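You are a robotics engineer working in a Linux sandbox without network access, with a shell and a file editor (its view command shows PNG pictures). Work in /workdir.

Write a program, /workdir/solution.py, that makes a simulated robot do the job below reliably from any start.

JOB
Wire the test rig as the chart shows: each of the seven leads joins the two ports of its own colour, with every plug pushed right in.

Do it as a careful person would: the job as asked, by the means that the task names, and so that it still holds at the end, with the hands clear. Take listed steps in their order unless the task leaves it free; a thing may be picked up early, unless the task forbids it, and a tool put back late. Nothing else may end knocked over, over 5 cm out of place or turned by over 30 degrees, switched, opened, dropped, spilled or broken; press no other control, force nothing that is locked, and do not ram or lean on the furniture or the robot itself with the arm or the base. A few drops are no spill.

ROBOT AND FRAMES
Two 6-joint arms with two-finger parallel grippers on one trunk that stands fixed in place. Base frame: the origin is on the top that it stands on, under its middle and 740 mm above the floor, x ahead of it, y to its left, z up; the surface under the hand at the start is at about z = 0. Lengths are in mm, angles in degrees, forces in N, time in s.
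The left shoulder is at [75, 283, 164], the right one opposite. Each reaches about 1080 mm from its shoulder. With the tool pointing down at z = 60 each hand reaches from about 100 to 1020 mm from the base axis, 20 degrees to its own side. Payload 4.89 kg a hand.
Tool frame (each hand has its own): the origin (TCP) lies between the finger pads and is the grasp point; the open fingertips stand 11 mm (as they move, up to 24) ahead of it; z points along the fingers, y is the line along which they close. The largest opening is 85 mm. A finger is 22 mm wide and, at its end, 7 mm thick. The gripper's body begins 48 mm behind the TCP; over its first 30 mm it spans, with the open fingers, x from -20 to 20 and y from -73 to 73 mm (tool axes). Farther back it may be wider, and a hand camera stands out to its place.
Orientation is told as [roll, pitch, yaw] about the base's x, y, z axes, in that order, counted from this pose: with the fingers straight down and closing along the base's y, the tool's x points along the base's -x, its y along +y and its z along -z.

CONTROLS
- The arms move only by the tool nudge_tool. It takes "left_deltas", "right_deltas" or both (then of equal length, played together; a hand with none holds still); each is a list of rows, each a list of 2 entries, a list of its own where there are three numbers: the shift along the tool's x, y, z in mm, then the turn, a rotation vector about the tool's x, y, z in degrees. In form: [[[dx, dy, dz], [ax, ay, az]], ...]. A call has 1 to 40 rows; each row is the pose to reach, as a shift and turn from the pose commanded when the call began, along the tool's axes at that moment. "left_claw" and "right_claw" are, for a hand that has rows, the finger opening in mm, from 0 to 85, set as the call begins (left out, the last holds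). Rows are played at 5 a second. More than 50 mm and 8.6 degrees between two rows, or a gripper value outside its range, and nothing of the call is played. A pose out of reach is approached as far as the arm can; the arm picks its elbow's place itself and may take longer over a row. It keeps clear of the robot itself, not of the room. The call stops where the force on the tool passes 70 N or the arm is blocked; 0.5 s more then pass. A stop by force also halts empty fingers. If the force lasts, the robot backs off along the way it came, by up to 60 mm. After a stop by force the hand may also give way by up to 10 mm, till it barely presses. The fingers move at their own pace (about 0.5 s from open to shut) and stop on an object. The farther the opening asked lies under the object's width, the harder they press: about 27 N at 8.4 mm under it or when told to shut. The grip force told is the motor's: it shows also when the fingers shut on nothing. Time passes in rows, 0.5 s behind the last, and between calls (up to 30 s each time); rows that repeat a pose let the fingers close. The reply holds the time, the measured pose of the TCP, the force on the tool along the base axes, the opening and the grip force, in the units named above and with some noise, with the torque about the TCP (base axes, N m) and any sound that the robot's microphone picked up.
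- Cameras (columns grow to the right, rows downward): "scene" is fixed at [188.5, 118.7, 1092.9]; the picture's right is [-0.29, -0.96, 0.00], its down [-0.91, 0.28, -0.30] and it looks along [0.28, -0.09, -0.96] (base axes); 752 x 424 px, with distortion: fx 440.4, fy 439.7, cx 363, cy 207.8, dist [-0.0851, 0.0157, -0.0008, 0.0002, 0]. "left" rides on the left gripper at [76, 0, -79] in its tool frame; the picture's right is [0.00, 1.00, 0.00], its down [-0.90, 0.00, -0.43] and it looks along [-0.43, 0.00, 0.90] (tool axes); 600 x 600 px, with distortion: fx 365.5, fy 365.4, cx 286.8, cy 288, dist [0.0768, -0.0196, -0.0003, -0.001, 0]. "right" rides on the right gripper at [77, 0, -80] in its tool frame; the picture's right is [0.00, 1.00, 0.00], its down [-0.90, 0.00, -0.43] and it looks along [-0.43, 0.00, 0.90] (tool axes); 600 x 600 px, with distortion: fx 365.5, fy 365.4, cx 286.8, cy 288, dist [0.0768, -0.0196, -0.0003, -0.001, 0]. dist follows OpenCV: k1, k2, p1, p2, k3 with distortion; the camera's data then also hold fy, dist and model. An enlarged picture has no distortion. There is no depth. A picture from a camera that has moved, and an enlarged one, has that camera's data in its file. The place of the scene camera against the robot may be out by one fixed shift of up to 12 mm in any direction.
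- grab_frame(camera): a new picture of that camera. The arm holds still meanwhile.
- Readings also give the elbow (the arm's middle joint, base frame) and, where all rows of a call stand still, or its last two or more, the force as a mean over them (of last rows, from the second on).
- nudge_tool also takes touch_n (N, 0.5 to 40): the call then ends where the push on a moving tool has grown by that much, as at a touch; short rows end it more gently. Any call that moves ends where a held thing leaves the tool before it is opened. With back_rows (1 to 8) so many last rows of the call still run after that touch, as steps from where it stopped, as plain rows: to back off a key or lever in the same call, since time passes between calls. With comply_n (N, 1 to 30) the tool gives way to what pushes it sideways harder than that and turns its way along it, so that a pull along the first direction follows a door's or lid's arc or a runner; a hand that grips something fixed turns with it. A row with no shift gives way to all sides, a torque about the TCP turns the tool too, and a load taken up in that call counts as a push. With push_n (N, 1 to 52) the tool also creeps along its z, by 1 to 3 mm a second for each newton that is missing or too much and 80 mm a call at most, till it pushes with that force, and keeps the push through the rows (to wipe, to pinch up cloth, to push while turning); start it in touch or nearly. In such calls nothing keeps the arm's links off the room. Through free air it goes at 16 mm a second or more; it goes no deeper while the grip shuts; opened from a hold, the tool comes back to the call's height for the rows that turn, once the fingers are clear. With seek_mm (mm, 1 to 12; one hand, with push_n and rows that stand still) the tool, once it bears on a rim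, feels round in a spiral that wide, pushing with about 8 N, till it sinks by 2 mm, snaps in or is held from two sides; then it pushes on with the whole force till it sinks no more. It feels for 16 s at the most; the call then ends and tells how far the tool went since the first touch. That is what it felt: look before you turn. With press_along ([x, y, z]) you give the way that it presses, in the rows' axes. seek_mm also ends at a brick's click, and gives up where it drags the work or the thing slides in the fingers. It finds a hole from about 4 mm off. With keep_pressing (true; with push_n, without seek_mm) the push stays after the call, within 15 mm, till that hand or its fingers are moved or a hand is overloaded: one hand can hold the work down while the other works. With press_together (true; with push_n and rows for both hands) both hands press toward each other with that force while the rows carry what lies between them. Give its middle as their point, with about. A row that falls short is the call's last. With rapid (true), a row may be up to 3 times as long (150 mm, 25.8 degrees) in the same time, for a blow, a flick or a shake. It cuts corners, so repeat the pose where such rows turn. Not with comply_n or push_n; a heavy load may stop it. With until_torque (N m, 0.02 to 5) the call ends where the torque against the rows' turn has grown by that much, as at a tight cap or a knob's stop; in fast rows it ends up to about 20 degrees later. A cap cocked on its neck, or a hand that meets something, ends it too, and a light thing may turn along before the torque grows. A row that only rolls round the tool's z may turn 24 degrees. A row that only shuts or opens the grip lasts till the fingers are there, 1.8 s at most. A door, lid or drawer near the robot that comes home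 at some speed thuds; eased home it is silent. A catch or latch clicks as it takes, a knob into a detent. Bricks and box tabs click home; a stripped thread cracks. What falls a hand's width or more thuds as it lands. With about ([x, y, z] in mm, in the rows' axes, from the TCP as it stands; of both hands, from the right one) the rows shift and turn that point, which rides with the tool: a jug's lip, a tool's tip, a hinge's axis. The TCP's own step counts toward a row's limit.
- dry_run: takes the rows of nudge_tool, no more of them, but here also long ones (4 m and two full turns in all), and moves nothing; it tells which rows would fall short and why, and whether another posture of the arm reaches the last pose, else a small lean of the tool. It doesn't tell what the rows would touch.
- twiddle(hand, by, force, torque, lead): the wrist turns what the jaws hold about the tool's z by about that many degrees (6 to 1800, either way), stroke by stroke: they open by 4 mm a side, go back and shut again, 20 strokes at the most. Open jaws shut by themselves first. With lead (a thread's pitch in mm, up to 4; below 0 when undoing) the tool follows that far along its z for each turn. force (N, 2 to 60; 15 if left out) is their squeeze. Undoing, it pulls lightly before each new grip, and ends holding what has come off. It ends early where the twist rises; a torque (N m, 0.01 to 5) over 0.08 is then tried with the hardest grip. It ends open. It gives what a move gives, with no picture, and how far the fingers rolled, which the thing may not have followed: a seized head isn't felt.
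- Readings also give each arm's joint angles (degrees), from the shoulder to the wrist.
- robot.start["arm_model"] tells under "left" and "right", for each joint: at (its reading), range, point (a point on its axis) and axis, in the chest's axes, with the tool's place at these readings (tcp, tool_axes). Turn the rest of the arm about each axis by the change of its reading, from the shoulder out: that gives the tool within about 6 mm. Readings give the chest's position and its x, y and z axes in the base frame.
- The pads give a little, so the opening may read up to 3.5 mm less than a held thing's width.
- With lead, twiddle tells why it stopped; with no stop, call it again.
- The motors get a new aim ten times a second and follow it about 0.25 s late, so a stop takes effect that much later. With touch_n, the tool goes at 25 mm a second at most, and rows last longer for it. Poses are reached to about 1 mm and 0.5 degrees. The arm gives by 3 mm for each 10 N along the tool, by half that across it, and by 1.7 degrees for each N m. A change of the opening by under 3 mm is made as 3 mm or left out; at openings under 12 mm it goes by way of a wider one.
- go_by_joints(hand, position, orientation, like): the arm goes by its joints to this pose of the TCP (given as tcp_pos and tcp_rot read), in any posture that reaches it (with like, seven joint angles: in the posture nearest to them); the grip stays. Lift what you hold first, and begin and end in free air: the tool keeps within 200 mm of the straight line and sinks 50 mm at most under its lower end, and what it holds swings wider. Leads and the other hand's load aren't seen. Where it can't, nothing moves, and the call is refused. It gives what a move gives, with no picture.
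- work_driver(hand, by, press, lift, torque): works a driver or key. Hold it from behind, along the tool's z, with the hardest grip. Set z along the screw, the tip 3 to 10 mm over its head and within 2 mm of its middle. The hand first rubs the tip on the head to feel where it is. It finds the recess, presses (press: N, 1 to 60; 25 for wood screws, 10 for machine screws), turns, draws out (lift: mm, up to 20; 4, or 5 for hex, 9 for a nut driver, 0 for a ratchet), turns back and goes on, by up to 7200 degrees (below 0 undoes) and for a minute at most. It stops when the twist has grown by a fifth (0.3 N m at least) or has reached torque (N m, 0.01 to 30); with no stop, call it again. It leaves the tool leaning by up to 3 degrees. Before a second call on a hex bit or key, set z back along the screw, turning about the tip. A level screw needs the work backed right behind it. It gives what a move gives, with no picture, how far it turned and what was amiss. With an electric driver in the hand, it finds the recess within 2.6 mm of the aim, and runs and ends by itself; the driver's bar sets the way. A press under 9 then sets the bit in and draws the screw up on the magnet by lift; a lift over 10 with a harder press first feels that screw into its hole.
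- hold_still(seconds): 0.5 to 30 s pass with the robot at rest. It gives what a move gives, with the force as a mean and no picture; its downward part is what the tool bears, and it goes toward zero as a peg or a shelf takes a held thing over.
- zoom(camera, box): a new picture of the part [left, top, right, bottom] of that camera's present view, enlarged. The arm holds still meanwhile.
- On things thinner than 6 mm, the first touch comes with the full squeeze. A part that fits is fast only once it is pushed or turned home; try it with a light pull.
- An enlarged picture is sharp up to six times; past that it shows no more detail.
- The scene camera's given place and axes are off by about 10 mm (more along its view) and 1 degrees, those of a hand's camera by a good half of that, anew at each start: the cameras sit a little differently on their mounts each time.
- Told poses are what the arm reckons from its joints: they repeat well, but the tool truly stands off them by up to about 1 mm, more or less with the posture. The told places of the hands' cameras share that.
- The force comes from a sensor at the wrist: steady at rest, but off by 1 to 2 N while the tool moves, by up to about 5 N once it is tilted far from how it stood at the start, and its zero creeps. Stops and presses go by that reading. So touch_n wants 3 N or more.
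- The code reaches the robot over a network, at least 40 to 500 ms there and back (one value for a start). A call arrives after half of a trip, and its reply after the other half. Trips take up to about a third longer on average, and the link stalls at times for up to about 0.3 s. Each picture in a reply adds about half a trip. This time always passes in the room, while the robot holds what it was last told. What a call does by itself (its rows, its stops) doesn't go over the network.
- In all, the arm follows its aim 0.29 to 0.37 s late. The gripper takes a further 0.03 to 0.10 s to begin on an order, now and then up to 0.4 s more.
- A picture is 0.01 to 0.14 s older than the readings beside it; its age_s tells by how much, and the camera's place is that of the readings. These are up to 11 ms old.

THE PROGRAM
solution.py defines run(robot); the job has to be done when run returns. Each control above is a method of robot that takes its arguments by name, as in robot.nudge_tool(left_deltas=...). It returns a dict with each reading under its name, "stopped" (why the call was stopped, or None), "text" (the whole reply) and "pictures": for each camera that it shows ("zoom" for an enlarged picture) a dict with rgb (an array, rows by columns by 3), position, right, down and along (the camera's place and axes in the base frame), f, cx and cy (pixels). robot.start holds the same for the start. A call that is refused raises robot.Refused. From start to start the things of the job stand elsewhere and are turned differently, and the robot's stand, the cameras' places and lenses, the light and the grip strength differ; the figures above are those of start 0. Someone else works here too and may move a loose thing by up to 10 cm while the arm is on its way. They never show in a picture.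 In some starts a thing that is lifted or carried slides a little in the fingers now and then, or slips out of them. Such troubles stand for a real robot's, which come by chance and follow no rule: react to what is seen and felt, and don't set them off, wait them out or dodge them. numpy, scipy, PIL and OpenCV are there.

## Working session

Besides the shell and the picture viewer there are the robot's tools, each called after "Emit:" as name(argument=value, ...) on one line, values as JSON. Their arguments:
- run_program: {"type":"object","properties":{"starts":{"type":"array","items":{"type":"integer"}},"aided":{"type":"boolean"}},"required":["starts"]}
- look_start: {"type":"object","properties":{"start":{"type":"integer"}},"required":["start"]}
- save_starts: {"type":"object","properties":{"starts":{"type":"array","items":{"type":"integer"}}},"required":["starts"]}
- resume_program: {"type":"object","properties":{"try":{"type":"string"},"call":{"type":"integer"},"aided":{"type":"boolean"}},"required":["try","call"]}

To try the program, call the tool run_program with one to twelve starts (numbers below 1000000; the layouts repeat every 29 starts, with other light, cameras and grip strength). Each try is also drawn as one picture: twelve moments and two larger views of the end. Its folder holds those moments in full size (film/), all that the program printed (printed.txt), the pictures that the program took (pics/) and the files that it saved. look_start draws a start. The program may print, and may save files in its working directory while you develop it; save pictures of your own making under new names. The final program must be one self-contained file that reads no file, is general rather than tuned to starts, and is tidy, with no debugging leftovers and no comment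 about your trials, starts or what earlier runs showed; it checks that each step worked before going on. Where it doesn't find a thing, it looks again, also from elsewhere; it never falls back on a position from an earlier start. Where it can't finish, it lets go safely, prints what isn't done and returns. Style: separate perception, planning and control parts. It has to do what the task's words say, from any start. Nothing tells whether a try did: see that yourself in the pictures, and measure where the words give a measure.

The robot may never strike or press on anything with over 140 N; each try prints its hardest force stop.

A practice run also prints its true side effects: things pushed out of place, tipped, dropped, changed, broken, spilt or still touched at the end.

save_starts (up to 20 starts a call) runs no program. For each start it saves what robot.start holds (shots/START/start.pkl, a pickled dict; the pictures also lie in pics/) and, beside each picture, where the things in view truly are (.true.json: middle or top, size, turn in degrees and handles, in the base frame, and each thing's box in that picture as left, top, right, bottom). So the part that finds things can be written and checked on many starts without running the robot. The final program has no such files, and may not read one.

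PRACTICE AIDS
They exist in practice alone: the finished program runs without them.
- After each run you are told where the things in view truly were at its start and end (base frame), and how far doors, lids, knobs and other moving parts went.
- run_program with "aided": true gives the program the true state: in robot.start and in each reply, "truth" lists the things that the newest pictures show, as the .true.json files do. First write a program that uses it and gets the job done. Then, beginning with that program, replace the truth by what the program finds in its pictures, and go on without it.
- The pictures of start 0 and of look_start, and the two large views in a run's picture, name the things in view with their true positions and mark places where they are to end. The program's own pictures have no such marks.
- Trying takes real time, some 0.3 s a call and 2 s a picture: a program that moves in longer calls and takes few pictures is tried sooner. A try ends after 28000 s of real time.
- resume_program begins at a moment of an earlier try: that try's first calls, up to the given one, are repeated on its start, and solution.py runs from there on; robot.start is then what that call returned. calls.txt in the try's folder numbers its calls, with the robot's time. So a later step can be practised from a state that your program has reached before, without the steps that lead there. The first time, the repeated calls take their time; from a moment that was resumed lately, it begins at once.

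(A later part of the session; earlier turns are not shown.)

```bash
cd /workdir && cat src/65_handle.py src/70_ports.py src/80_work.py src/90_run.py
```

```text
# =============================================================================
# Control: handling a plug
# =============================================================================

@dataclass
class Grasp:
    """How a plug sits in the hand: its front and its axes in the tool frame."""
    kind: Kind
    front: np.ndarray
    axes: np.ndarray

    @classmethod
    def of(cls, hand, kind, front, axes):
        place, tool_axes = hand.pose()
        return cls(kind, tool_axes.T @ (front - place), tool_axes.T @ axes)

    def plug_pose(self, hand):
        place, axes = hand.pose()
        return place + axes @ self.front, axes @ self.axes

    def tool_pose(self, front):
        """The tool's pose that puts the plug's front there, pointing at the rig."""
        return front - self.axes.T @ self.front, self.axes.T

    def depth(self, hand, port):
        """How far the pin's tip is into the port, unless the plug has slid."""
        return self.plug_pose(hand)[0][0] + self.kind.pin_length - port.place[0]


def reach_in(hand, hold):
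    """Come down shut where nothing hangs, go across, and open, which pushes hanging cords aside."""
    hand.must_move(*hand.route(hold.pose(HIGH, hold.entry)), opening=0.0)
    if not hand.move(hold.pose(SLIDE, hold.entry), hold.pose(SLIDE), step=8.0, touch=7.0):
        if hand.aim[2] > hold.pose(OVER_EDGE)[0][2]:
            raise Setback("something is in the hand's way")
        hand.must_move(hold.pose(OVER_EDGE), step=8.0, touch=7.0)
    hand.set_fingers(hold.opening)


def grip(hand, hold, leeway, lift=0.0, rise=0.0):
    """Feel down to the table, or to what lies that far above it, rise a little, and shut the fingers."""
    hand.must_move(hold.pose(SLIDE - 4.0), step=8.0, touch=8.0)
    hand.move(hold.pose(lift - 3.0), step=2.0, touch=4.5)
    if hand.pose()[0][2] - hold.pose(lift)[0][2] > leeway:
        raise Setback("a finger landed on something")
    hand.move((hand.aim + rise * UP, hand.aim_axes))
    hand.set_fingers(0.0)
    if hand.opening < CORD / 2:
        raise Setback("the fingers shut on nothing")


def holds_on_edge(hand, kind):
    """Whether the fingers have shut on the broad faces of a flat plug."""
    return kind.flat and abs(hand.opening - kind.height) < 1.2


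def tip_over(hand, kind, hold, side):
    """Let go of a plug that stands on its edge, and roll it onto its face by drawing the fingers across its top."""
    hand.set_fingers(kind.width)
    hand.must_move(hold.pose(OVER_EDGE), step=8.0, touch=7.0)
    hand.set_fingers(0.0)
    hand.move(hold.pose(kind.width - 3.0), step=2.0, touch=3.5)
    across = side * heading(hold.yaw + 90.0)
    arc = [(6.0, 1.5), (12.0, 1.5), (18.0, 0.0), (24.0, -4.0)]
    hand.move(*[(hand.aim + way * across + rise * UP, hand.aim_axes) for way, rise in arc], step=3.0, touch=15.0)
    let_go(hand)


def take(hand, plug, hold):
    """Grip a plug by its body, and see how it sits in the fingers."""
    kind, table_z = plug.kind, hand.map.table_z()
    reach_in(hand, hold)
    front, axes, quality = find_lying_plug(hand.look_closely(plug.middle, 36.0), plug, table_z)
    if quality < SURE:
        raise Mirage("no plug lies there")
    point = front - np.linalg.norm(hold.point - plug.front) * axes[:, 0] - table_z * UP
    hold = replace(hold, point=point, yaw=np.degrees(np.arctan2(axes[1, 0], axes[0, 0])))
    square = replace(hold, tilt=hold.tilt + np.degrees(np.arcsin(axes[2, 0])))
    grip(hand, square if hand.room.allows(*square.pose(), hold.opening) else hold, leeway=2.2,
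         lift=max(point[2] - kind.height / 2 - 1.0, 0.0), rise=0.8)
    if abs(hand.opening - kind.width) > 1.5:
        raise Setback("the fingers hold something else than the plug's body")
    place, tool_axes = hand.pose()
    front = front - tool_axes[:, 1] * (tool_axes[:, 1] @ (front - place))
    view = hand.look_closely(front - 10.0 * axes[:, 0], 27.0)
    fit = fit_lying_plug(view, kind.held, front, axes, (1.5, 0.6, 0.05, 2.0, 0.8), table_z)
    if fit[2] < CLEAR:
        fit = max(fit, fit_plug(view, kind.held, front, axes, (3.0, 0.6, 2.0, 6.0, 0.8)), key=lambda fit: fit[2])
    if fit[2] < SURE:
        raise Setback("the plug isn't between the fingers")
    return Grasp.of(hand, kind, *fit[:2])


def lift_out(hand, hold):
    """Bring what the hand holds out from under the hanging cords, and up."""
    place, axes = hand.aim, hand.aim_axes
    hand.must_move(*[(place + offset, axes) for offset in (LOW * UP, LOW * UP + hold.entry, HIGH * UP + hold.entry)],
                   step=8.0, touch=7.0)


def lay_down(hand, hold, offset=0.0):
    """Lower what the hand holds until it is on the table, and let go."""
    hand.move(hold.pose(1.5, offset), step=6.0, touch=5.0)
    let_go(hand)


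def let_go(hand):
    """Open the fingers a little and rise out of the cords."""
    hand.set_fingers(max(hand.opening + 8.0, 14.0))
    for _ in range(4):
        rise = max(HIGH + FINGER_TIP + 30.0 - hand.aim[2], 10.0)
        if hand.move((hand.aim + rise * UP - 6.0 * AHEAD, hand.aim_axes), step=15.0, touch=8.0):
            break
        hand.give_slack()


def line_up(hand, grasp, port):
    """Hold the plug on the port's axis, with its pin's tip a little way off."""
    if not hand.room.allows_push(port, *grasp.tool_pose(port.place), margin=2.0):
        raise Setback("held like this, the plug leaves the hand no room at the port")
    front = port.place - (grasp.kind.pin_length + 7.0) * AHEAD
    hand.must_move(grasp.tool_pose(front), step=8.0, touch=8.0)
    for _ in range(3):
        error = (grasp.plug_pose(hand)[0] - front) * (LEFT + UP)
        if np.abs(error).max() < 0.4:
            break
        hand.move((hand.aim - error, hand.aim_axes))


def look_again(hand, grasp):
    """The grasp as it is now; a plug may slide in the fingers on its way."""
    kind, (front, axes) = grasp.kind.held, grasp.plug_pose(hand)
    view = hand.look_closely(front - 10.0 * axes[:, 0], 30.0)
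    unmoved = fit_plug(view, kind, front, axes, (0.3, 0.3, 0.05, 0.5, 0.5))
    moved = fit_plug(view, kind, front, axes, (3.0, 0.4, 1.2, 5.0, 0.8))
    if unmoved[2] > max(moved[2] - 0.06, SURE):
        return grasp
    if moved[2] < CLEAR - 0.05:
        raise Setback("the plug has slipped")
    return Grasp.of(hand, grasp.kind, *moved[:2])


def start_in(hand, grasp, port):
    """Put the pin into the port's mouth."""
    def advance():
        hand.move((hand.aim + (6.5 - grasp.depth(hand, port)) * AHEAD, hand.aim_axes), step=1.5, touch=15.0)
        return grasp.depth(hand, port)

    if advance() < 2.8:
        hand.seek(force=10.0, width=4.0)
        if advance() < 1.5:
            raise Setback("the pin doesn't find the hole")


def push_home(hand, grasp, port):
    """Push harder and harder until the plug snaps in, and once more. The arm gives, so more travel is more force."""
    home = np.array([grasp.tool_pose(port.place)[0][0], *hand.aim[1:]])
    for beyond in (3.5, 6.0, 8.5, 11.0, 13.5, 16.0):
        if grasp.depth(hand, port) > grasp.kind.pin_length + 2.5 or hand.force[0] < -42.0:
            break
        last = "snap" in hand.sounds
        hand.move((home + beyond * AHEAD, hand.aim_axes), step=1.5, touch=24.0)
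        if last:
            break
    snapped = "snap" in hand.sounds
    let_go(hand)
    return snapped


def waiting_pose(grasp, port):
    return grasp.tool_pose(port.place - (grasp.kind.pin_length + 32.0) * AHEAD + 22.0 * UP)


def bring_to_port(hand, grasp, port):
    """Carry a plug to its port, and start it in."""
    hand.must_move(*hand.route(waiting_pose(grasp, port)), step=10.0, touch=8.0)
    line_up(hand, grasp, port)
    seen = look_again(hand, grasp)
    if seen is not grasp:
        line_up(hand, seen, port)
    hand.sounds.clear()
    start_in(hand, seen, port)
    return seen


def put_back(hand, grasp, step):
    """Draw a plug away from the rig and lay it down where it came from."""
    place, axes = hand.aim, hand.aim_axes
    waiting = waiting_pose(grasp, step.port)[0]
    back, out = np.minimum(place, [waiting[0], np.inf, np.inf]), np.maximum(place[2], waiting[2])
    hand.move(hand.room.raised(place + (back - place) / 2, axes), hand.room.raised(np.array([*back[:2], out]), axes),
              step=8.0, touch=25.0)
    hand.move(*hand.route(step.hold.pose(HIGH, step.hold.entry)), step=10.0, touch=8.0)
    lay_down(hand, step.hold, step.hold.entry)


def plug_in(hand, step):
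    """Take a plug and put it into its port. Tells whether it was heard to snap home."""
    grasp = take(hand, step.plug, step.hold)
    lift_out(hand, step.hold)
    try:
        grasp = bring_to_port(hand, grasp, step.port)
    except Setback:
        if hand.opening > CORD / 2:
            put_back(hand, grasp, step)
        raise
    return push_home(hand, grasp, step.port)


def shift_plug(hand, step):
    """Carry a plug to a better place, or drag it there by its cord."""
    hold, goal = step.hold, step.goal
    reach_in(hand, hold)
    grip(hand, hold, leeway=7.0)
    if hand.opening > CORD + 3.0:
        lift_out(hand, hold)
        hand.move(*hand.route(goal.pose(HIGH)), step=10.0, touch=7.0)
    else:
        hand.move(hold.pose(LOW / 2), goal.pose(LOW / 2), step=8.0, touch=8.0)
    lay_down(hand, goal, (hand.aim - goal.pose()[0]) * (AHEAD + LEFT))


def look_at_port(hand, port):
    """The front and the axes of the plug in a port, or None if the port is empty."""
    place, axes = pose_at_port(port, 24.0, 17)
    if not travel({hand: (place + 24.0 * UP, axes)}, port.kind.width + 18.0):
        raise Setback("the hand doesn't get to the port")
    return fit_plug_in_port(hand.look_closely(port.place - 18.0 * AHEAD, 32.0), port)


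def push_again(hand, port, front, axes):
    """Grip a plug that is part of the way in, deeply, and push. Tells whether it was heard to snap home."""
    stances = hand.room.stances(port, DEEPER)
    if not stances:
        raise Setback("the hand has no room at the port")
    _, setback, tilt = stances[0]
    place, tool_axes = pose_at_port(port, setback, tilt, DEEPER)
    place = place + (front - setback * axes[:, 0]) - (port.place - setback * AHEAD)
    hand.must_move((place + 25.0 * UP, tool_axes), opening=port.kind.width + 9.0)
    hand.must_move((place, tool_axes), step=5.0, touch=6.0)
    grasp = Grasp.of(hand, port.kind, front, axes)
    hand.set_fingers(0.0)
    if abs(hand.opening - port.kind.width) > 1.5:
        raise Setback("the fingers don't hold the plug in the port")
    hand.sounds.clear()
    hand.move(grasp.tool_pose(np.array([front[0], *port.place[1:]])), step=2.0, touch=10.0)
    return push_home(hand, grasp, port)


# =============================================================================
# The job
# =============================================================================

def first_look(hands):
    """Draw straight back from the chart, then look ahead from the home lanes until both cameras have seen ports."""
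    lanes = {hand: HOME_LANE * OUTWARD[hand.side] for hand in hands}
    move_together({hand: [([min(hand.aim[0] - 30.0, 450.0), y, hand.aim[2]], attitude())
                          for y in (hand.aim[1], lanes[hand])] for hand in hands})
    for x, z, tilt in ((350.0, 230.0, 15), (420.0, 220.0, 25), (290.0, 220.0, 0), (500.0, 220.0, 30)):
        move_together({hand: [([x, lanes[hand], z], attitude(tilt))] for hand in hands})
        for hand in hands:
            hand.map.add(hand.look())
        if all(len(hand.map.ports) > 1 for hand in hands):
            return True
    return False


def calibrate(hands):
    """Look at the ports from many sides, which fixes both their places and the cameras' mounts."""
    stances = ((10, 0, 0, 280), (25, 0, 20, 250), (30, 25, 0, 250), (40, 0, 0, 230), (30, -25, 0, 250),
               (25, 0, -20, 250))
    for tilt, yaw, roll, distance in stances:
        goals = {}
        for hand in hands:
            outward = OUTWARD[hand.side]
            target = np.array([hand.map.face_x, hand.room.end() - 150.0 * outward, PORT_HEIGHT])
            pose = camera_on(target, distance, attitude(tilt, yaw * outward, roll * outward))
            goals[hand] = [hand.room.nearest_fit(*pose)]
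        move_together(goals)
        for hand in hands:
            hand.map.add(hand.look())


def rest_pose(hand):
    return hand.room.nearest_fit([hand.map.face_x - 80.0, hand.room.end(), 220.0], attitude())


def sweep_ports(hand, distance):
    """Pass along the rig from its end inward, then back with a close look at each of the hand's ports."""
    def look_from(y, height, tilt):
        hand.move(hand.room.nearest_fit([hand.map.face_x - distance, y, height], attitude(tilt)))
        hand.map.add(hand.look())

    colours, outward = SERVES[hand.side], OUTWARD[hand.side]
    for y in hand.room.end() - outward * np.arange(0.0, 600.0, 85.0):
        look_from(y, 140.0, 20)
        if not hand.map.lacks(colours, sightings=3):
            break
    for y in sorted((p.place[1] for c in colours for p in hand.map.of_colour(c)), key=lambda y: y * outward):
        look_from(y, 80.0, 12)
    travel({hand: rest_pose(hand)})


def find_ports(hands):
    """Map the ports for both hands. Tells whether each hand knows all of its own."""
    if not first_look(hands):
        return False
    calibrate(hands)
    move_together({hand: [rest_pose(hand)] for hand in hands})
    for hand in hands:
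        for distance in (55.0, 80.0, 65.0):
            sweep_ports(hand, distance)
            if not hand.map.lacks(SERVES[hand.side], sightings=3):
                break
    return not any(hand.map.lacks(SERVES[hand.side], sightings=2) for hand in hands)


def survey(hands, stance):
    """Pictures of the table from above. Each stance looks from other places."""
    left, right = hands
    back, aside, height = ((28, 0, 225), (90, 45, 250), (40, -50, 190), (150, -20, 290))[stance % 4]
    views = []
    for insets in ((0.0, 330.0), (165.0, 165.0), (330.0, 0.0)):
        travel({hand: hand.room.nearest_fit(
            [hand.map.face_x - back, hand.room.end() - (inset + aside) * OUTWARD[hand.side], height], attitude(-25))
            for hand, inset in zip(hands, insets)})
        views += [hand.look() for hand in hands]
    face = left.map.face_x
    return Table(views, (face - 340.0, right.room.end() - 190.0), (face, left.room.end() + 190.0), left.room.filled)


class Job:
    """Keeps track of which ports are wired, and works until all of them are seen to be."""

    def __init__(self, hands, filled):
        self.hands = hands
        self.hand_for = {colour: hand for hand in hands for colour in SERVES[hand.side]}
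        self.ports = [port for colour, hand in self.hand_for.items() for port in hand.map.of_colour(colour)]
        self.filled = filled        # ports with a plug in them
        self.home = set()           # those whose plug is right in
        self.unsure = set()         # those that need a look
        self.failures, self.mirages = [], []
        self.looks = 0              # since the last plug went in, those that led to nothing

    def make_way(self, hand):
        for other in self.hands:
            if other is not hand and abs(other.aim[1] - other.room.end()) > 70.0:
                travel({other: rest_pose(other)})

    def check(self, port):
        """Look at a port, and push its plug home if it is only part of the way in."""
        hand = self.hand_for[port.colour]
        self.make_way(hand)
        for attempt in range(4):
            plug = look_at_port(hand, port)
            (self.filled.add if plug else self.filled.discard)(port)
            right_in = plug and port.place[0] - plug[0][0] < (1.8 if port in self.home else 0.9)
            (self.home.add if right_in else self.home.discard)(port)
            if right_in or not plug or attempt == 3:
                break
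            if push_again(hand, port, *plug):
                self.home.add(port)

    def loose_plugs(self, table, free):
        """For each colour, the clearest plugs on the table, as many as it has free ports."""
        loose = []
        for colour, ports in free.items():
            plugs = table.plugs(colour)
            for plug in plugs:
                misses = sum(np.linalg.norm(plug.middle - other.middle) < 8.0 for other in self.mirages)
                plug.score -= 0.12 * min(misses, 2)
            plugs.sort(key=lambda plug: -plug.score)
            loose += [plug for plug in plugs[:len(ports)] if plug.score > max(0.54 - 0.04 * self.looks, 0.3)]
        return loose

    def plan(self, table):
        free = {}
        for port in self.ports:
            if port not in self.filled:
                free.setdefault(port.colour, []).append(port)
        rooms = {colour: hand.room for colour, hand in self.hand_for.items()}
        return next_step(rooms, table, self.loose_plugs(table, free), free, self.failures)

    def perform(self, step):
        hand = self.hand_for[step.plug.colour]
        self.make_way(hand)
        if not hand.reaches(step.hold.pose()):
            raise Setback("the plug is out of reach")
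        if step.goal:
            shift_plug(hand, step)
            self.failures.append(step)
            return
        (self.home if plug_in(hand, step) else self.unsure).add(step.port)
        self.filled.add(step.port)
        self.looks = 0

    def attempt(self, action, subject):
        """Do something; if it doesn't work, get the hands free again."""
        try:
            action(subject)
        except Setback as setback:
            print("setback:", setback)
            if isinstance(subject, Step):
                self.learn(subject, setback)
            for hand in self.hands:
                if hand.aim[2] < HIGH + FINGER_TIP + 25.0:
                    let_go(hand)

    def learn(self, step, setback):
        self.failures.append(step)
        if isinstance(setback, Mirage):
            self.mirages.append(step.plug)
            self.looks += 1
        if step.port and np.linalg.norm(self.hand_for[step.plug.colour].aim - step.port.place) < 60.0:
            self.unsure.add(step.port)

    def check_ports(self, ports):
        for port in sorted(ports, key=lambda port: port.place[1]):
            self.attempt(self.check, port)
        self.unsure.clear()

    def work(self):
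        for _ in range(70):
            self.check_ports(self.unsure)
            if len(self.filled) == len(self.ports):
                self.check_ports(self.ports)
                if len(self.filled) == len(self.ports):
                    return
            step = self.plan(survey(self.hands, self.looks))
            if step:
                self.attempt(self.perform, step)
                continue
            self.looks += 1
            if self.looks > 12:
                return
            if self.looks % 4 == 2:
                self.unsure.update(port for port in self.ports if port not in self.home)

    def undone(self):
        return [colour for colour in KINDS if sum(port.colour == colour for port in self.home) < 2]


def run(robot):
    filled = set()
    hands = [Hand(robot, side, filled) for side in SERVES]
    if not find_ports(hands):
        print("Not done: no lead is plugged in, as the ports weren't all found.")
        return
    job = Job(hands, filled)
    try:
        job.work()
    except robot.Refused as refusal:
        print("refused:", refusal)
        for hand in hands:
            let_go(hand)
    travel({hand: rest_pose(hand) for hand in hands})
    print("Not done: the leads " + ", ".join(job.undone()) if job.undone() else "All seven leads are plugged in.")
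```

```bash
cd /workdir && cat t25.py && cat exp11.py && ls runs | tail -30 && cat runs/037_start165/printed.txt | head -30; cat runs/037_start162/printed.txt
```

```text
# planner replay for clean runs: t25.py RUN "free ports (index in y order, from the right)" pic...
import glob,json,os
from t11 import *
def pics(d):
    out=[]
    for f in glob.glob(d+'/pics/*.json'):
        n,c=os.path.basename(f)[:-5].split('_'); 
        if c!='scene' and int(n): out.append((int(n),c,f))
    return sorted(out)
def pic(f):
    p=json.load(open(f)); p['rgb']=np.ascontiguousarray(cv2.imread(f[:-4]+'png')[...,::-1]); return p
M=np.array([[0,1,0],[-.903,0,-.43],[-.43,0,.903]]).T
class H:
    def __init__(s,side,filled): s.side=side; s.map=PortMap(); s.room=Room(side,s.map,filled)
    def view(s,f):
        p=pic(f); A=Rotation.from_matrix(np.array([p['right'],p['down'],p['along']]).T@M.T).as_matrix(); place=np.array(p['position'])-A@LENS
        return View(p,s.map.mount,[place+finger_outline(85.,g)@A.T for g in(-1,1)])
def csetup(d):
    filled=set(); hands=[H(s,filled) for s in SERVES]; P=pics(d); z=[k for k,p in enumerate(P) if p[1]=='zoom'][0]
    if not os.path.exists(d+'/cal.pkl'):
        k=[k for k in range(16,z) if P[k][1]=='left' and P[k-1][1]=='right'][0]
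        for n,c,f in P[:k]:
            h=hands[c=='right']; h.map.add(h.view(f))
        pickle.dump({h.side:(h.map.mount,[(p.colour,p.place,len(p.sightings)) for p in h.map.ports]) for h in hands},open(d+'/cal.pkl','wb'))
    cal=pickle.load(open(d+'/cal.pkl','rb'))
    for h in hands:
        h.map.mount=cal[h.side][0]; h.map.ports=[Port(c,p,[0]*n) for c,p,n in cal[h.side][1]]; h.map.face_x=float(np.median([p.place[0] for p in h.map.ports]))
    return P,hands,Job(hands,filled)
def surveys(P):
    z=[k for k,p in enumerate(P) if p[1]=='zoom'][0]; S=[]; k=len(P)
    while k>=z-1:
        if [p[1] for p in P[k-6:k]]==['left','right']*3: S.append(P[k-6:k]); k-=6
        else: k-=1
    return S[::-1]
def ctable(S,hands):
    views=[hands[c=='right'].view(f) for n,c,f in S]; face=hands[0].map.face_x
    return Table(views,(face-340.,hands[1].room.end()-190.),(face,hands[0].room.end()+190.),hands[0].room.filled),views
def creplay(d,free,ks,half=170,y0=None):
    P,hands,job=csetup(d); S=surveys(P); ims=[]; print(len(S),'surveys',[s[-1][0] for s in S][:40])
    order=sorted(job.ports,key=lambda p:p.place[1])
    for k,fr in zip(ks,free):
        job.filled.clear(); job.filled.update(p for i,p in enumerate(order) if i not in fr)
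        T,views=ctable(S[k],hands); cols={order[i].colour for i in fr}
        print(k,{c:[(p.front[:2].round(),round(p.yaw),round(p.score,2)) for p in T.plugs(c)[:2]] for c in cols})
        s=job.plan(T); print('   ->',s and (s.plug.colour,'port %.0f'%s.port.place[1] if s.port else s.goal.point-s.hold.point,s.hold.point,round(s.hold.yaw),s.hold.tilt,s.hold.entry,round(s.cost,1)))
        pl=T.plugs(s.plug.colour if s else list(cols)[0])
        im,g,Q=photo(views,hands,0.6,y0 if y0 is not None else pl[0].front[1],half)
        if s: draw_step(im,Q,s)
        cv2.putText(im,str(k),(3,20),0,0.6,(0,255,255),1); ims.append(im)
    mont(ims,3,'v/a.png'); return P,hands,job,T
if __name__=='__main__':
    ks=list(map(int,sys.argv[3:])); creplay('runs/'+sys.argv[1],[eval(sys.argv[2])]*len(ks),ks)
def _resume(robot,d,n,free):
    first=_pk.load(open('/workdir/shots/%d/start.pkl'%n,'rb'))
    filled=set()
    hands=[Hand(robot,side,filled) for side in SERVES]
    robot.start=first
    cal=_pk.load(open('/workdir/runs/'+d+'/cal.pkl','rb'))
    for h in hands:
        h.map.mount=cal[h.side][0]; h.map.ports=[Port(c,p,[0]*k) for c,p,k in cal[h.side][1]]
        h.map.face_x=float(np.median([p.place[0] for p in h.map.ports]))
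    _cal(True,hands)
    job=Job(hands,filled)
    filled.update(p for i,p in enumerate(sorted(job.ports,key=lambda p:p.place[1])) if i not in free); job.home.update(filled)
    return hands,job
034_start35
034_start43
034_start85
035_start118
036_start145
036_start146
036_start147
036_start148
036_start149
036_start150
036_start151
036_start152
036_start153
036_start154
036_start155
036_start156
037_start157
037_start158
037_start159
037_start160
037_start161
037_start162
037_start163
037_start164
037_start165
037_start166
037_start167
037_start168
039_start165
040_start165
setback: no plug lies there
setback: stopped in row 8 (right hand): the force on the tool changed by as much as was asked; the commanded pose now lies on the row's line, as far along as the tool got
setback: stopped in row 7 (right hand): the force on the tool changed by as much as was asked; the commanded pose now lies on the row's line, as far along as the tool got
setback: stopped in row 7 (right hand): the force on the tool changed by as much as was asked; the commanded pose now lies on the row's line, as far along as the tool got
setback: stopped in row 7 (right hand): the force on the tool changed by as much as was asked; the commanded pose now lies on the row's line, as far along as the tool got
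setback: stopped in row 7 (right hand): the force on the tool changed by as much as was asked; the commanded pose now lies on the row's line, as far along as the tool got
setback: stopped in row 7 (right hand): the force on the tool changed by as much as was asked; the commanded pose now lies on the row's line, as far along as the tool got
setback: stopped in row 7 (right hand): the force on the tool changed by as much as was asked; the commanded pose now lies on the row's line, as far along as the tool got
setback: stopped in row 7 (right hand): the force on the tool changed by as much as was asked; the commanded pose now lies on the row's line, as far along as the tool got
setback: stopped in row 7 (right hand): the force on the tool changed by as much as was asked; the commanded pose now lies on the row's line, as far along as the tool got
setback: stopped in row 7 (right hand): the force on the tool changed by as much as was asked; the commanded pose now lies on the row's line, as far along as the tool got
setback: stopped in row 7 (right hand): the force on the tool changed by as much as was asked; the commanded pose now lies on the row's line, as far along as the tool got
setback: stopped in row 7 (right hand): the force on the tool changed by as much as was asked; the commanded pose now lies on the row's line, as far along as the tool got
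setback: stopped in row 7 (right hand): the force on the tool changed by as much as was asked; the commanded pose now lies on the row's line, as far along as the tool got
setback: stopped in row 8 (right hand): the force on the tool changed by as much as was asked; the commanded pose now lies on the row's line, as far along as the tool got
setback: stopped in row 7 (right hand): the force on the tool changed by as much as was asked; the commanded pose now lies on the row's line, as far along as the tool got
setback: stopped in row 7 (right hand): the force on the tool changed by as much as was asked; the commanded pose now lies on the row's line, as far along as the tool got
setback: stopped in row 7 (right hand): the force on the tool changed by as much as was asked; the commanded pose now lies on the row's line, as far along as the tool got
setback: stopped in row 7 (right hand): the force on the tool changed by as much as was asked; the commanded pose now lies on the row's line, as far along as the tool got
setback: stopped in row 7 (right hand): the force on the tool changed by as much as was asked; the commanded pose now lies on the row's line, as far along as the tool got
setback: stopped in row 7 (right hand): the force on the tool changed by as much as was asked; the commanded pose now lies on the row's line, as far along as the tool got
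setback: stopped in row 7 (right hand): the force on the tool changed by as much as was asked; the commanded pose now lies on the row's line, as far along as the tool got
setback: stopped in row 7 (right hand): the force on the tool changed by as much as was asked; the commanded pose now lies on the row's line, as far along as the tool got
setback: stopped in row 7 (right hand): the force on the tool changed by as much as was asked; the commanded pose now lies on the row's line, as far along as the tool got
setback: stopped in row 7 (right hand): the force on the tool changed by as much as was asked; the commanded pose now lies on the row's line, as far along as the tool got
setback: stopped in row 7 (right hand): the force on the tool changed by as much as was asked; the commanded pose now lies on the row's line, as far along as the tool got
setback: stopped in row 7 (right hand): the force on the tool changed by as much as was asked; the commanded pose now lies on the row's line, as far along as the tool got
setback: stopped in row 7 (right hand): the force on the tool changed by as much as was asked; the commanded pose now lies on the row's line, as far along as the tool got
setback: no plug lies there
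setback: stopped in row 7 (right hand): the force on the tool changed by as much as was asked; the commanded pose now lies on the row's line, as far along as the tool got
Not done: the leads purple
```

```bash
cd /workdir && cat src/20_view.py src/30_table.py src/35_fit.py
```

```text
# =============================================================================
# Perception: cameras and ports
# =============================================================================

class View:
    """A picture with the pose of its camera, corrected for how the camera sits on its mount."""

    def __init__(self, picture, mount, fingers=()):
        self.rgb = picture["rgb"]
        self.fingers = fingers
        self.told_place = np.array(picture["position"], float)
        told = np.array([picture["right"], picture["down"], picture["along"]], float).T
        self.told_axes = Rotation.from_matrix(told).as_matrix()
        self.focal = np.array([picture["f"], picture.get("fy", picture["f"])], float)
        self.centre = np.array([picture["cx"], picture["cy"]], float) - 0.5
        self.dist = picture.get("dist", np.zeros(5))
        self.remount(mount)

    def remount(self, mount):
        self.place = self.told_place + self.told_axes @ mount[:3]
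        self.axes = self.told_axes @ turn(mount[3:])

    def project(self, points):
        local = (np.asarray(points, float) - self.place) @ self.axes
        depth = np.maximum(local[..., 2], 1.0)
        x, y = local[..., 0] / depth, local[..., 1] / depth
        k1, k2, p1, p2, k3 = self.dist
        r2 = np.minimum(x * x + y * y, 2.0)
        gain = 1 + r2 * (k1 + r2 * (k2 + r2 * k3))
        bent = np.stack([x * gain + 2 * p1 * x * y + p2 * (r2 + 2 * x * x),
                         y * gain + 2 * p2 * x * y + p1 * (r2 + 2 * y * y)], -1)
        return bent * self.focal + self.centre

    def sample(self, grid):
        """The colours at a two-dimensional grid of points, and which of them are in the picture."""
        pixels = self.project(grid).astype(np.float32)
        inside = np.all((pixels >= 1) & (pixels <= np.array(self.rgb.shape[1::-1]) - 2), -1)
        colours = cv2.remap(self.rgb, pixels, None, cv2.INTER_LINEAR, borderMode=cv2.BORDER_REPLICATE)
        return colours.astype(np.float32), inside

    def behind(self, solids, grid):
        """Which points of a grid are hidden by the solids, each of which is given by its corners."""
        mask = np.zeros(self.rgb.shape[:2], np.uint8)
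        for corners in solids:
            cv2.fillConvexPoly(mask, cv2.convexHull(self.project(corners).astype(np.int32)), 1)
        return cv2.remap(mask, self.project(grid).astype(np.float32), None, cv2.INTER_NEAREST) > 0


def plane_grid(origin, down, across, rows, columns):
    """Points of a plane: rows are offsets along down, columns offsets along across."""
    return (np.asarray(origin, float) + np.multiply.outer(rows, down)[:, None]
            + np.multiply.outer(columns, across)[None, :])


def steps(half, step):
    count = int(round(half / step))
    return np.arange(-count, count + 1) * step


def peak_offset(before, at, after):
    """Where a parabola through three neighbouring values has its top, in steps from the middle."""
    return float(np.clip(0.5 * (before - after) / min(before - 2 * at + after, -1e-9), -1, 1))


def hue_and_saturation(rgb):
    hsv = cv2.cvtColor(np.asarray(rgb, np.float32).reshape(-1, 1, 3), cv2.COLOR_RGB2HSV)
    return hsv[:, 0, 0].reshape(rgb.shape[:-1]), hsv[:, 0, 1].reshape(rgb.shape[:-1])


def framed_holes(view, face_x):
    """Points of the upright plane at face_x that look like a rectangle with a hole in its middle."""
    step = 0.5
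    grid = plane_grid([face_x, view.place[1], PORT_HEIGHT], UP, LEFT, steps(40, step), steps(300, step))
    image, inside = view.sample(grid)
    image = np.sqrt(cv2.GaussianBlur(image, (0, 0), 1.0))
    inside = cv2.erode(inside.astype(np.uint8), np.ones((7, 7))) > 0
    upright = np.linalg.norm(cv2.Sobel(image, -1, 1, 0), axis=2) * inside
    level = np.linalg.norm(cv2.Sobel(image, -1, 0, 1), axis=2) * inside
    hole = 2 * cv2.blur(np.hypot(upright, level), (17, 17))
    side_edges = cv2.dilate(np.maximum(upright - level, 0), np.ones((1, 5)))
    top_edges = cv2.dilate(np.maximum(level - upright, 0), np.ones((5, 1)))
    best = np.zeros(hole.shape, np.float32)
    for scale in 1.08 ** np.arange(-3, 4):
        a, b = (int(round(scale * size / 2 / step)) for size in PATCH)
        sides = cv2.erode(side_edges, np.ones((int(1.3 * b) | 1, 1)))
        tops = cv2.erode(top_edges, np.ones((1, int(1.3 * a) | 1)))
        score = np.min([np.roll(sides, a, 1), np.roll(sides, -a, 1),
                        np.roll(tops, b, 0), np.roll(tops, -b, 0), hole], 0)
        best = np.maximum(best, cv2.GaussianBlur(score, (0, 0), 1.5))
    return grid[(best == ndimage.maximum_filter(best, 49)) & (best > 1.0)]


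def symmetry_centre(view, point):
    """The centre of the point-symmetric pattern near a point of the panel, and how symmetric it is."""
    step = 0.2
    point = np.array(point, float)
    for reach in (15, 4, 4):
        image, inside = view.sample(plane_grid(point, UP, LEFT, steps(14.5, step), steps(17, step)))
        image = cv2.GaussianBlur(image, (0, 0), 1) - cv2.GaussianBlur(image, (0, 0), 8)
        turned = np.ascontiguousarray(image[::-1, ::-1][reach:-reach, reach:-reach])
        match = cv2.matchTemplate(image, turned, cv2.TM_CCOEFF_NORMED)
        row, column = np.add(np.unravel_index(match[1:-1, 1:-1].argmax(), (2 * reach - 1,) * 2), 1)
        point[1] += (column - reach + peak_offset(*match[row, column - 1:column + 2])) * step / 2
        point[2] += (row - reach + peak_offset(*match[row - 1:row + 2, column])) * step / 2
    return point, match.max() * inside.all()


def patch_colour(view, point):
    """The name of the colour above and below a port's hole."""
    rows = np.array([-8.0, -7.0, -6.0, 6.0, 7.0, 8.0])
    colours, _ = view.sample(plane_grid(point, UP, LEFT, rows, steps(9, 1.0)))
    table = np.median(view.rgb[:len(view.rgb) // 3].reshape(-1, 3), 0) + 1.0
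    colour = np.median(colours.reshape(-1, 3), 0) / table
    hue, saturation = hue_and_saturation(colour)
    if saturation > 0.35:
        return min(HUES, key=lambda name: abs(wrap(hue - HUES[name])))
    return "white" if colour.mean() > 0.6 else "black"


def ports_in(view, face_x):
    """The colours and centres of the ports that a picture shows, if the rig's face is at face_x."""
    centres = [symmetry_centre(view, guess) for guess in framed_holes(view, face_x)]
    return [(patch_colour(view, point), point) for point, symmetry in centres if symmetry > 0.8]


@dataclass(eq=False)
class Port:
    colour: str
    place: np.ndarray
    sightings: list = field(default_factory=list)       # pairs of a view and a pixel

    @property
    def kind(self):
        return KINDS[self.colour]


class PortMap:
    """The ports as one hand's camera sees them, solved together with that camera's mount."""

    def __init__(self):
        self.face_x = None
        self.mount = np.zeros(6)
        self.views = []
        self.ports = []

    def add(self, view):
        self.views.append(view)
        faces = [self.face_x] if self.ports else view.place[0] + 100.0 * 1.12 ** np.arange(13)
        for colour, point in max((ports_in(view, face_x) for face_x in faces), key=len):
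            known = [p for p in self.ports if p.colour == colour and abs(p.place[1] - point[1]) < 45]
            if not known:
                known = [Port(colour, point)]
                self.ports += known
            known[0].sightings.append((view, view.project(point)))
        if self.ports:
            self.solve()

    def solve(self):
        seen = {view: [] for view in self.views}
        for index, port in enumerate(self.ports):
            for view, pixel in port.sightings:
                seen[view].append((index, *pixel))
        seen = {view: np.array(rows) for view, rows in seen.items() if rows}

        def errors(unknowns):
            mount, places = unknowns[:6], unknowns[6:].reshape(-1, 3)
            parts = [mount / [8, 8, 12, 1, 1, 1], (places[:, 0] - places[:, 0].mean()) / 20,
                     [(places[:, 2].mean() - PORT_HEIGHT) / 10]]
            for view, rows in seen.items():
                view.remount(mount)
                parts.append((view.project(places[rows[:, 0].astype(int)]) - rows[:, 1:]).ravel() / 0.4)
            return np.concatenate(parts)

        start = np.concatenate([self.mount] + [port.place for port in self.ports])
        result = least_squares(errors, start, loss="soft_l1", f_scale=2.0, x_scale="jac", max_nfev=60)
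        self.mount = result.x[:6]
        for port, place in zip(self.ports, result.x[6:].reshape(-1, 3)):
            port.place = place
        self.face_x = float(np.median([port.place[0] for port in self.ports]))

    def of_colour(self, colour):
        """The two ports of a colour that were seen most often, the left one first."""
        ports = sorted((p for p in self.ports if p.colour == colour), key=lambda p: -len(p.sightings))
        return sorted(ports[:2], key=lambda p: -p.place[1])

    def lacks(self, colours, sightings):
        """The colours that don't have two ports which were seen so often."""
        return [colour for colour in colours
                if sum(len(port.sightings) >= sightings for port in self.of_colour(colour)) < 2]

    def table_z(self):
        return float(np.median([port.place[2] for port in self.ports])) - PORT_HEIGHT


# =============================================================================
# Perception: the leads on the table
# =============================================================================

@dataclass(eq=False)
class Plug:
    """A plug: the middle of its body's front end, and the direction in which it points."""
    colour: str
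    front: np.ndarray
    yaw: float
    score: float = 1.0

    @property
    def kind(self):
        return KINDS[self.colour]

    @property
    def middle(self):
        return self.at(-BODY / 2)

    def at(self, ahead):
        return self.front + ahead * heading(self.yaw)

    def corners(self):
        """A box round the plug, wide enough to cover its blurred picture."""
        kind = self.kind
        return np.array([self.at(along) + side * (kind.width / 2 + 2.5) * heading(self.yaw + 90.0) + up * UP
                         for along in (-BODY - BOOT, kind.pin_length + 2.0) for side in (-1, 1)
                         for up in (-0.4 * kind.height, 0.5 * kind.height)])


def disc(radius):
    return cv2.getStructuringElement(cv2.MORPH_ELLIPSE, (2 * radius + 1,) * 2)


def blobs(strength, low, high, edge=0.35):
    """The patches whose peak strength lies above low to high, each out to where it has faded."""
    peak = cv2.dilate(strength.astype(np.float32), disc(3)) + 1e-6
    return ramp(strength / peak, edge, edge + 0.3) * ramp(peak, low, high)


def lead_colours(image, valid):
    """How much each cell of a top view looks like each lead, going by the table's colour round it."""
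    rows, columns = image.shape[:2]
    nearest = ndimage.distance_transform_edt(~valid, return_distances=False, return_indices=True)
    filled = np.where(valid[..., None], image, cv2.blur(image, (9, 9))[tuple(nearest)])
    padded = np.pad(filled.astype(np.uint8), ((30, 30), (30, 30), (0, 0)), mode="reflect")
    table = cv2.medianBlur(padded, 61)[30:30 + rows, 30:30 + columns].astype(np.float32) + 4.0
    ratio = (cv2.GaussianBlur(image, (0, 0), 0.5) + 4.0) / table
    hue, saturation = hue_and_saturation(ratio)
    chroma = saturation * np.sqrt(ratio.max(2))
    nearest_hue = np.abs(wrap(hue[..., None] - np.array(list(HUES.values())))).argmin(2)
    shares = {name: blobs(chroma * (nearest_hue == index), 0.19, 0.27) for index, name in enumerate(HUES)}
    grey = 1.0 - np.minimum(sum(shares.values()), 1.0)
    light = ratio.mean(2)
    headroom = np.clip(256.0 / table.mean(2) - 1.0, 0.06, 0.3)
    shine = grey * np.maximum(light - 1.0, 0.0) / headroom
    crisp = (shine > 0.5) * (light - cv2.GaussianBlur(light, (0, 0), 2.0)) / headroom
    shares["white"] = blobs(shine, 0.55, 0.75, 0.2) * ramp(cv2.dilate(crisp, disc(5)), 0.15, 0.25)
    dark = grey * (1.0 - light)
    shares["black"] = cv2.morphologyEx(ramp(dark, 0.38, 0.52) * ramp(cv2.dilate(dark, disc(5)), 0.56, 0.64),
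                                       cv2.MORPH_CLOSE, disc(2))
    return {name: (share * valid).astype(np.float32) for name, share in shares.items()}


def plug_template(kind):
    """Weights over a plug's surroundings, in mm cells: plus on its colour, minus where that ends."""
    width = kind.width
    along, across = np.meshgrid(np.arange(-48.0, 22.0), np.abs(steps(width / 2 + 4.0, 1.0)), indexing="ij")
    body = (along > -BODY) & (along < -kind.collar)
    behind = along < -BODY
    regions = ((1.0, body & (across < 2.5)),
               (2.0, body & (across > 2.5) & (across < width / 2 - 0.2)),
               (0.5, behind & (across < 2.5)),
               (-1.0, body & (across > width / 2 + 0.2)),
               (-0.7, behind & (across > 3.5) & (across < width / 2 + 1)),
               (-0.7, (along > 0) & (along < 6) & (across > 2.5) & (across < width / 2 + 1)),
               (-0.7, (along > kind.pin_length + 1) & (across < 2.5)))
    weights = sum(weight * region / region.sum() for weight, region in regions)
    return (weights / np.abs(weights).sum()).astype(np.float32)


@dataclass
class Layer:
    """Values over a level plane, in cells of a millimetre."""
    origin: np.ndarray
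    cells: np.ndarray

    def read(self, points):
        """The values at a two-dimensional grid of points."""
        cells = (points[..., 1::-1] - self.origin[1::-1]).astype(np.float32)
        return cv2.remap(self.cells, cells, None, cv2.INTER_LINEAR)

    def blurred(self, sigma):
        return Layer(self.origin, cv2.GaussianBlur(self.cells, (0, 0), sigma))

    def total(self, points, yaw, along, across):
        """For each of the points, the sum over the cells at these offsets from it."""
        offsets = plane_grid(np.zeros(3), heading(yaw), heading(yaw + 90.0), along, across).reshape(1, -1, 3)
        return self.read(np.reshape(points, (-1, 1, 3)) + offsets).sum(1)


@dataclass
class Surroundings:
    """Where there may be something near a plug."""
    lying: Layer
    hanging: Layer
    foreign: Layer                  # at any height, and not of the plug's own lead


class Table:
    """The leads in front of the rig, as seen in pictures from above."""

    BITS = {name: 1 << index for index, name in enumerate(KINDS)}
    ANY_LEAD, SEEN, BARE, BESIDE = 127, 128, 256, 512

    def __init__(self, views, corner, far_corner, filled):
        seated = [Plug(port.colour, port.place, 0.0).corners() for port in filled]
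        self.origin = np.array([*corner, 4.0])
        counts = np.subtract(far_corner, corner).astype(int)
        grid = plane_grid(self.origin, AHEAD, LEFT, *map(np.arange, counts))
        sums, weights = np.zeros((2, len(KINDS), *counts), np.float32)
        self.marks = []             # for each picture, its camera's place and the bits of each cell
        for view in views:
            image, inside = view.sample(grid)
            valid = inside & ~view.behind(view.fingers, grid)
            if not valid.any():
                continue
            part = ndimage.find_objects(valid.astype(np.uint8))[0]
            shares = lead_colours(image[part], valid[part])
            bare = 1.0 - np.minimum(sum(shares.values()), 1.0)
            weight = np.exp(-np.sum((grid[part] - view.place)[..., :2] ** 2, 2) / 130.0 ** 2)
            weight *= valid[part] & ~view.behind(seated, grid[part])
            bits = np.zeros(counts, np.uint16)
            for index, name in enumerate(KINDS):
                sums[index][part] += weight * (shares[name] - bare)
                weights[index][part] += weight * np.maximum(shares[name] + bare, 0.1)
                bits[part] |= cv2.dilate((shares[name] > 0.35).astype(np.uint16), disc(1)) * self.BITS[name]
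            bits = np.where(bits, bits, self.BARE) | self.SEEN | self.BESIDE
            self.marks.append((view.place, (bits * valid).astype(np.uint16)))
        # Plus one for the colour, minus one for the bare table, zero where something may cover it.
        self.evidence = {name: Layer(self.origin, cells) for name, cells in zip(KINDS, sums / (weights + 1e-6))}

    def match(self, colour, middle, yaws, reach):
        """The plug that fits best with its body near a point. In doubt, it points toward the rig."""
        kind = KINDS[colour]
        template = plug_template(kind)
        along = np.arange(-48.0 - reach, 22.0 + reach) + BODY / 2
        across = steps(template.shape[1] // 2 + reach, 1.0)
        fits = np.array([cv2.matchTemplate(
            self.evidence[colour].read(plane_grid(middle, heading(yaw), heading(yaw + 90.0), along, across)),
            template, cv2.TM_CCORR) - 0.06 * ramp(abs(wrap(yaw)), 90.0, 150.0) for yaw in yaws])
        i, j, k = np.add(np.unravel_index(fits[1:-1, 1:-1, 1:-1].argmax(), np.subtract(fits.shape, 2)), 1)
        yaw = yaws[i] + (yaws[1] - yaws[0]) * peak_offset(*fits[i - 1:i + 2, j, k])
        front = (middle + (j - reach + BODY / 2 + peak_offset(*fits[i, j - 1:j + 2, k])) * heading(yaw)
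                 + (k - reach + peak_offset(*fits[i, j, k - 1:k + 2])) * heading(yaw + 90.0))
        return Plug(colour, np.array([*front[:2], kind.height / 2]), float(wrap(yaw)), float(fits[i, j, k]))

    def plugs(self, colour):
        """What may be loose plugs of a colour, the clearest first."""
        thick = cv2.GaussianBlur(np.maximum(self.evidence[colour].cells, 0.0), (0, 0), 4.0)
        rows, columns = np.nonzero((thick == ndimage.maximum_filter(thick, 17)) & (thick > 0.36))
        found = []
        for i in np.argsort(-thick[rows, columns])[:12]:
            rough = self.match(colour, self.origin + [rows[i], columns[i], 0.0], steps(190, 10.0), 11)
            found.append(self.match(colour, rough.middle, rough.yaw + steps(10, 2.0), 4))
        plugs = []
        for plug in sorted(found, key=lambda plug: -plug.score):
            if plug.score > 0.35 and all(np.linalg.norm(plug.middle - other.middle) > 10 for other in plugs):
                plugs.append(plug)
        return plugs

    def trace_cord(self, plug, length, step=4.0):
        """Points along the cord behind a plug, each with the direction that leads to the plug."""
        evidence = self.evidence[plug.colour].blurred(1.0)
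        point, yaw, trace = plug.at(-BODY - BOOT), plug.yaw, []
        bends = steps(30, 3.0)
        for _ in range(int(length / step)):
            rays = point - heading(yaw + bends)[:, None] * np.arange(2.0, 15.0, 2.0)[None, :, None]
            fits = evidence.read(rays).mean(1)
            best = np.argmax(fits - 0.2 * (bends / 30) ** 2)
            if fits[best] < -0.3:
                break
            yaw += bends[best]
            point = point - step * heading(yaw)
            trace.append((np.array([*point[:2], CORD / 2]), yaw))
        return trace

    def marks_round(self, plug):
        """The pictures' marks, with the plug's outline struck out of BESIDE."""
        corners = plug.corners()
        for place, bits in self.marks:
            on_plane = place + (corners - place) * (self.origin[2] - place[2]) / (corners[:, 2:] - place[2])
            outline = cv2.convexHull(np.rint(on_plane - self.origin)[:, 1::-1].astype(np.int32))
            yield place, bits & cv2.fillConvexPoly(np.full(bits.shape, 1023, np.uint16), outline, 1023 - self.BESIDE)

    def surroundings(self, plug, radius=250):
        """Carve out, height by height, all the room through which some picture shows the bare table."""
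        marks = list(self.marks_round(plug))
        origin, size = plug.middle - radius, (2 * radius, 2 * radius)
        lying, hanging, foreign = np.zeros((3, *size), bool)
        for height in np.arange(2.0, PORT_HEIGHT + 5.0, 2.0):
            once, twice = np.zeros((2, *size), np.uint16)
            for place, bits in marks:
                scale = (place[2] - self.origin[2]) / (place[2] - height)
                x, y, _ = place + (origin - place) * scale - self.origin
                bits = cv2.warpAffine(bits, np.array([[scale, 0, y], [0, scale, x]]), size,
                                      flags=cv2.INTER_NEAREST | cv2.WARP_INVERSE_MAP)
                twice |= once & bits
                once |= bits
            leads = np.where(twice & self.SEEN, twice, once) & self.ANY_LEAD
            leads[(once & self.BARE > 0) | (once & self.BESIDE == 0)] = 0
            unseen = once & self.SEEN == 0
            (lying if height < SLIDE - 2.0 else hanging)[unseen | (leads > 0)] = True
            foreign |= unseen | (leads | self.BITS[plug.colour] != self.BITS[plug.colour])
        return Surroundings(*(Layer(origin, cells.astype(np.float32)) for cells in (lying, hanging, foreign)))


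# =============================================================================
# Perception: a plug from close by
# =============================================================================

SURE, CLEAR = 0.34, 0.5              # qualities of a fit that shows a plug, and of one that needs no second try


def plug_parts(kind):
    """Cord, boot, body, collar and pin in the plug's own frame, each as sections from a rear rim on."""
    def section(x, width, height, rounding=None):
        angles = np.radians(np.arange(0, 360, 15) + 7.5)
        circle, half = np.column_stack([np.cos(angles), np.sin(angles)]), np.array([width, height]) / 2
        rim = circle * half if rounding is None else np.sign(circle) * (half - rounding) + rounding * circle
        limit = kind.width / 2 - kind.dent
        return np.column_stack([np.full(len(rim), x), np.clip(rim[:, 0], -limit, limit), rim[:, 1]])

    rear, bevel = -BODY - BOOT, 0.9
    body = [section(x, kind.width - inset, kind.height - inset, 1.2 if kind.flat else None) for x, inset in
            ((bevel - BODY, 0.0), (-BODY, 2 * bevel), (-kind.collar - bevel, 0.0), (-kind.collar, 2 * bevel))]
    collar = [section(x, kind.width - 0.7, kind.height - 0.7) for x in (-kind.collar, 0.0)]
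    pin = [section(x, kind.pin_width - inset, kind.pin_height - inset, 0.3 if kind.flat else None)
           for x, inset in ((0.0, 0.0), (kind.pin_length - bevel, 0.0), (kind.pin_length, bevel))]
    return ([[section(x, CORD, CORD) for x in (rear - 25.0, rear)],
             [section(x, size, size) for x, size in zip((rear, -BODY), BOOT_WIDTHS)], body]
            + [collar] * bool(kind.collar) + [pin])


def plug_edges(view, kind, front, axes):
    """Points on the plug's edges as seen from behind, in its own frame, with their normals in the picture."""
    points, normals, nearer = [], [], []
    for sections in plug_parts(kind):
        for corners in (sections[0], np.vstack(sections)):
            pixels = view.project(front + corners @ axes.T).astype(np.float32)
            order = cv2.convexHull(pixels, returnPoints=False)[:, 0]
            ends = np.r_[order, order[0]]
            lengths = np.linalg.norm(np.diff(corners[ends], axis=0), axis=1)
            tangents = np.diff(pixels[ends], axis=0)
            tangents /= np.linalg.norm(tangents, axis=1, keepdims=True) + 1e-9
            run = np.r_[0.0, np.cumsum(np.minimum(lengths, 12.0))]
            for distance in np.arange(0.2, run[-1], 0.6) if nearer else []:
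                k = np.searchsorted(run, distance) - 1
                share = (distance - run[k]) / (run[k + 1] - run[k])
                pixel = (1 - share) * pixels[ends[k]] + share * pixels[ends[k + 1]]
                if all(cv2.pointPolygonTest(hull, tuple(map(float, pixel)), True) < -2 for hull in nearer):
                    points.append((1 - share) * corners[ends[k]] + share * corners[ends[k + 1]])
                    normals.append([tangents[k, 1], -tangents[k, 0]])
        nearer.append(pixels[order])
    return np.array(points), np.array(normals)


def nudged(front, axes, change):
    """A plug's pose after a shift along its axes, then a pitch and a yaw about its body's middle."""
    turned = axes @ turn([0.0, *change[3:]])
    return front + axes @ change[:3] + (turned - axes)[:, 0] * BODY / 2, turned


def fit_plug(view, kind, front, axes, spread):
    """The pose near the given one that lays the plug's edges onto the picture's, and how well it does."""
    image = cv2.GaussianBlur(np.log(view.rgb.astype(np.float32) + 20.0), (0, 0), 1.5)
    slopes = [cv2.Sobel(image, -1, *order) / 8 for order in ((1, 0), (0, 1))]
    scale = view.focal[0] / np.linalg.norm(front - view.place)
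    offsets = steps(10.0, 0.05)
    random = np.random.default_rng(0)
    spread, total = np.array(spread, float), np.zeros(5)
    for narrowing in (1.0, 0.25):
        points, normals = plug_edges(view, kind, *nudged(front, axes, total))

        def pixels_after(change):
            place, turned = nudged(front, axes, total + change)
            return view.project(place + points @ turned.T)

        pixels = pixels_after(np.zeros(5))
        rates = np.array([np.sum((pixels_after(unit) - pixels) * normals, 1) for unit in np.eye(5)]) / scale
        lines = (pixels[:, None] + scale * offsets[None, :, None] * normals[:, None]).astype(np.float32)
        along_x, along_y = (cv2.remap(slope, lines, None, cv2.INTER_LINEAR) for slope in slopes)
        edges = np.linalg.norm(along_x * normals[:, None, :1] + along_y * normals[:, None, 1:], axis=2) * scale
        edges = edges / (edges + 0.5)
        best, reach = np.zeros(5), spread * narrowing
        for blur, count in ((8, 6000), (5, 2000), (3, 1000), (2, 1000), (1, 1000), (1, 1000)):
            smooth = ndimage.gaussian_filter1d(edges, max(blur * narrowing, 1.0), axis=1)
            changes = best + reach * random.standard_normal((count, 5))
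            cells = np.clip(np.rint(changes @ rates / 0.05).astype(int) + len(offsets) // 2, 0, len(offsets) - 1)
            fits = smooth[np.arange(len(points)), cells].mean(1)
            scores = fits - 0.004 * np.sum(((total + changes) / spread) ** 2, 1)
            best, quality = changes[scores.argmax()], fits[scores.argmax()]
            reach = np.minimum(reach, [1.0, 1.0, 1.0, 3.0, 3.0]) / 2
        total = total + best
    return (*nudged(front, axes, total), float(quality))


def fit_lying_plug(view, kind, front, axes, spread, table_z):
    """As fit_plug, for a plug that rests on the table with its lowest part."""
    undersides = np.array([(-BODY, 0.0, -kind.height / 2), (0.0, 0.0, -kind.height / 2),
                           (kind.pin_length, 0.0, -kind.pin_height / 2)])
    for narrowing in (1.0, 0.3):
        front, axes, quality = fit_plug(view, kind, front, axes, np.multiply(spread, narrowing))
        ray = front - view.place
        front = front + ray * (table_z - front[2] - np.min(undersides @ axes[2])) / ray[2]
    return front, axes, quality


def find_lying_plug(view, plug, table_z):
    """Fit a plug that was seen from above. It may have been pushed since, and a cord may hold one end up."""
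    def fit(yaw, pitch, reach):
        axes = turn((plug.yaw + yaw) * UP) @ turn(-pitch * LEFT)
        front = plug.front + max(BODY * axes[2, 0], 0.0) * UP
        return fit_lying_plug(view, plug.kind, front, axes, (reach, reach, 0.05, 1.3 * reach, 2.0 * reach), table_z)

    fits = [fit(0.0, 0.0, 2.0)]
    if fits[0][2] < CLEAR:
        fits += [fit(yaw, pitch, 4.0) for yaw in (-18.0, 0.0, 18.0) for pitch in (10.0, 0.0, -11.0, -22.0)]
    return max(fits, key=lambda fit: fit[2])


def hole_shows(view, port):
    """Whether the bright lower rim of a port's hole is in sight. Any plug in the port hides it."""
    rim = port.place - port.kind.pin_height / 2 * UP
    image, _ = view.sample(plane_grid(rim, UP, LEFT, steps(1.6, 0.1), steps(0.6, 0.2)))
    profile = np.log(image.mean(1) + 20.0)
    return np.abs(profile[6:] - profile[:-6]).max() > 0.3


def fit_plug_in_port(view, port):
    """The front and the axes of the plug that is all or part of the way into a port, if there is one."""
    body = replace(port.kind, pin_length=1.0)
    fits = []
    for share, droop in ((0.0, 0.0), (0.3, 0.0), (0.35, 5.0), (0.6, 2.0), (0.85, 6.0)):
        axes = turn(-droop * LEFT)
        front = port.place - share * port.kind.pin_length * axes[:, 0]
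        fits.append(fit_plug(view, body, front, axes, (1.2, 0.5, 0.1 + share / 2, 0.5 + 4 * share, 1.5 + 3 * share)))
    front, axes, quality = max(fits, key=lambda fit: fit[2])
    return (front, axes) if quality > (CLEAR if hole_shows(view, port) else SURE) else None
```

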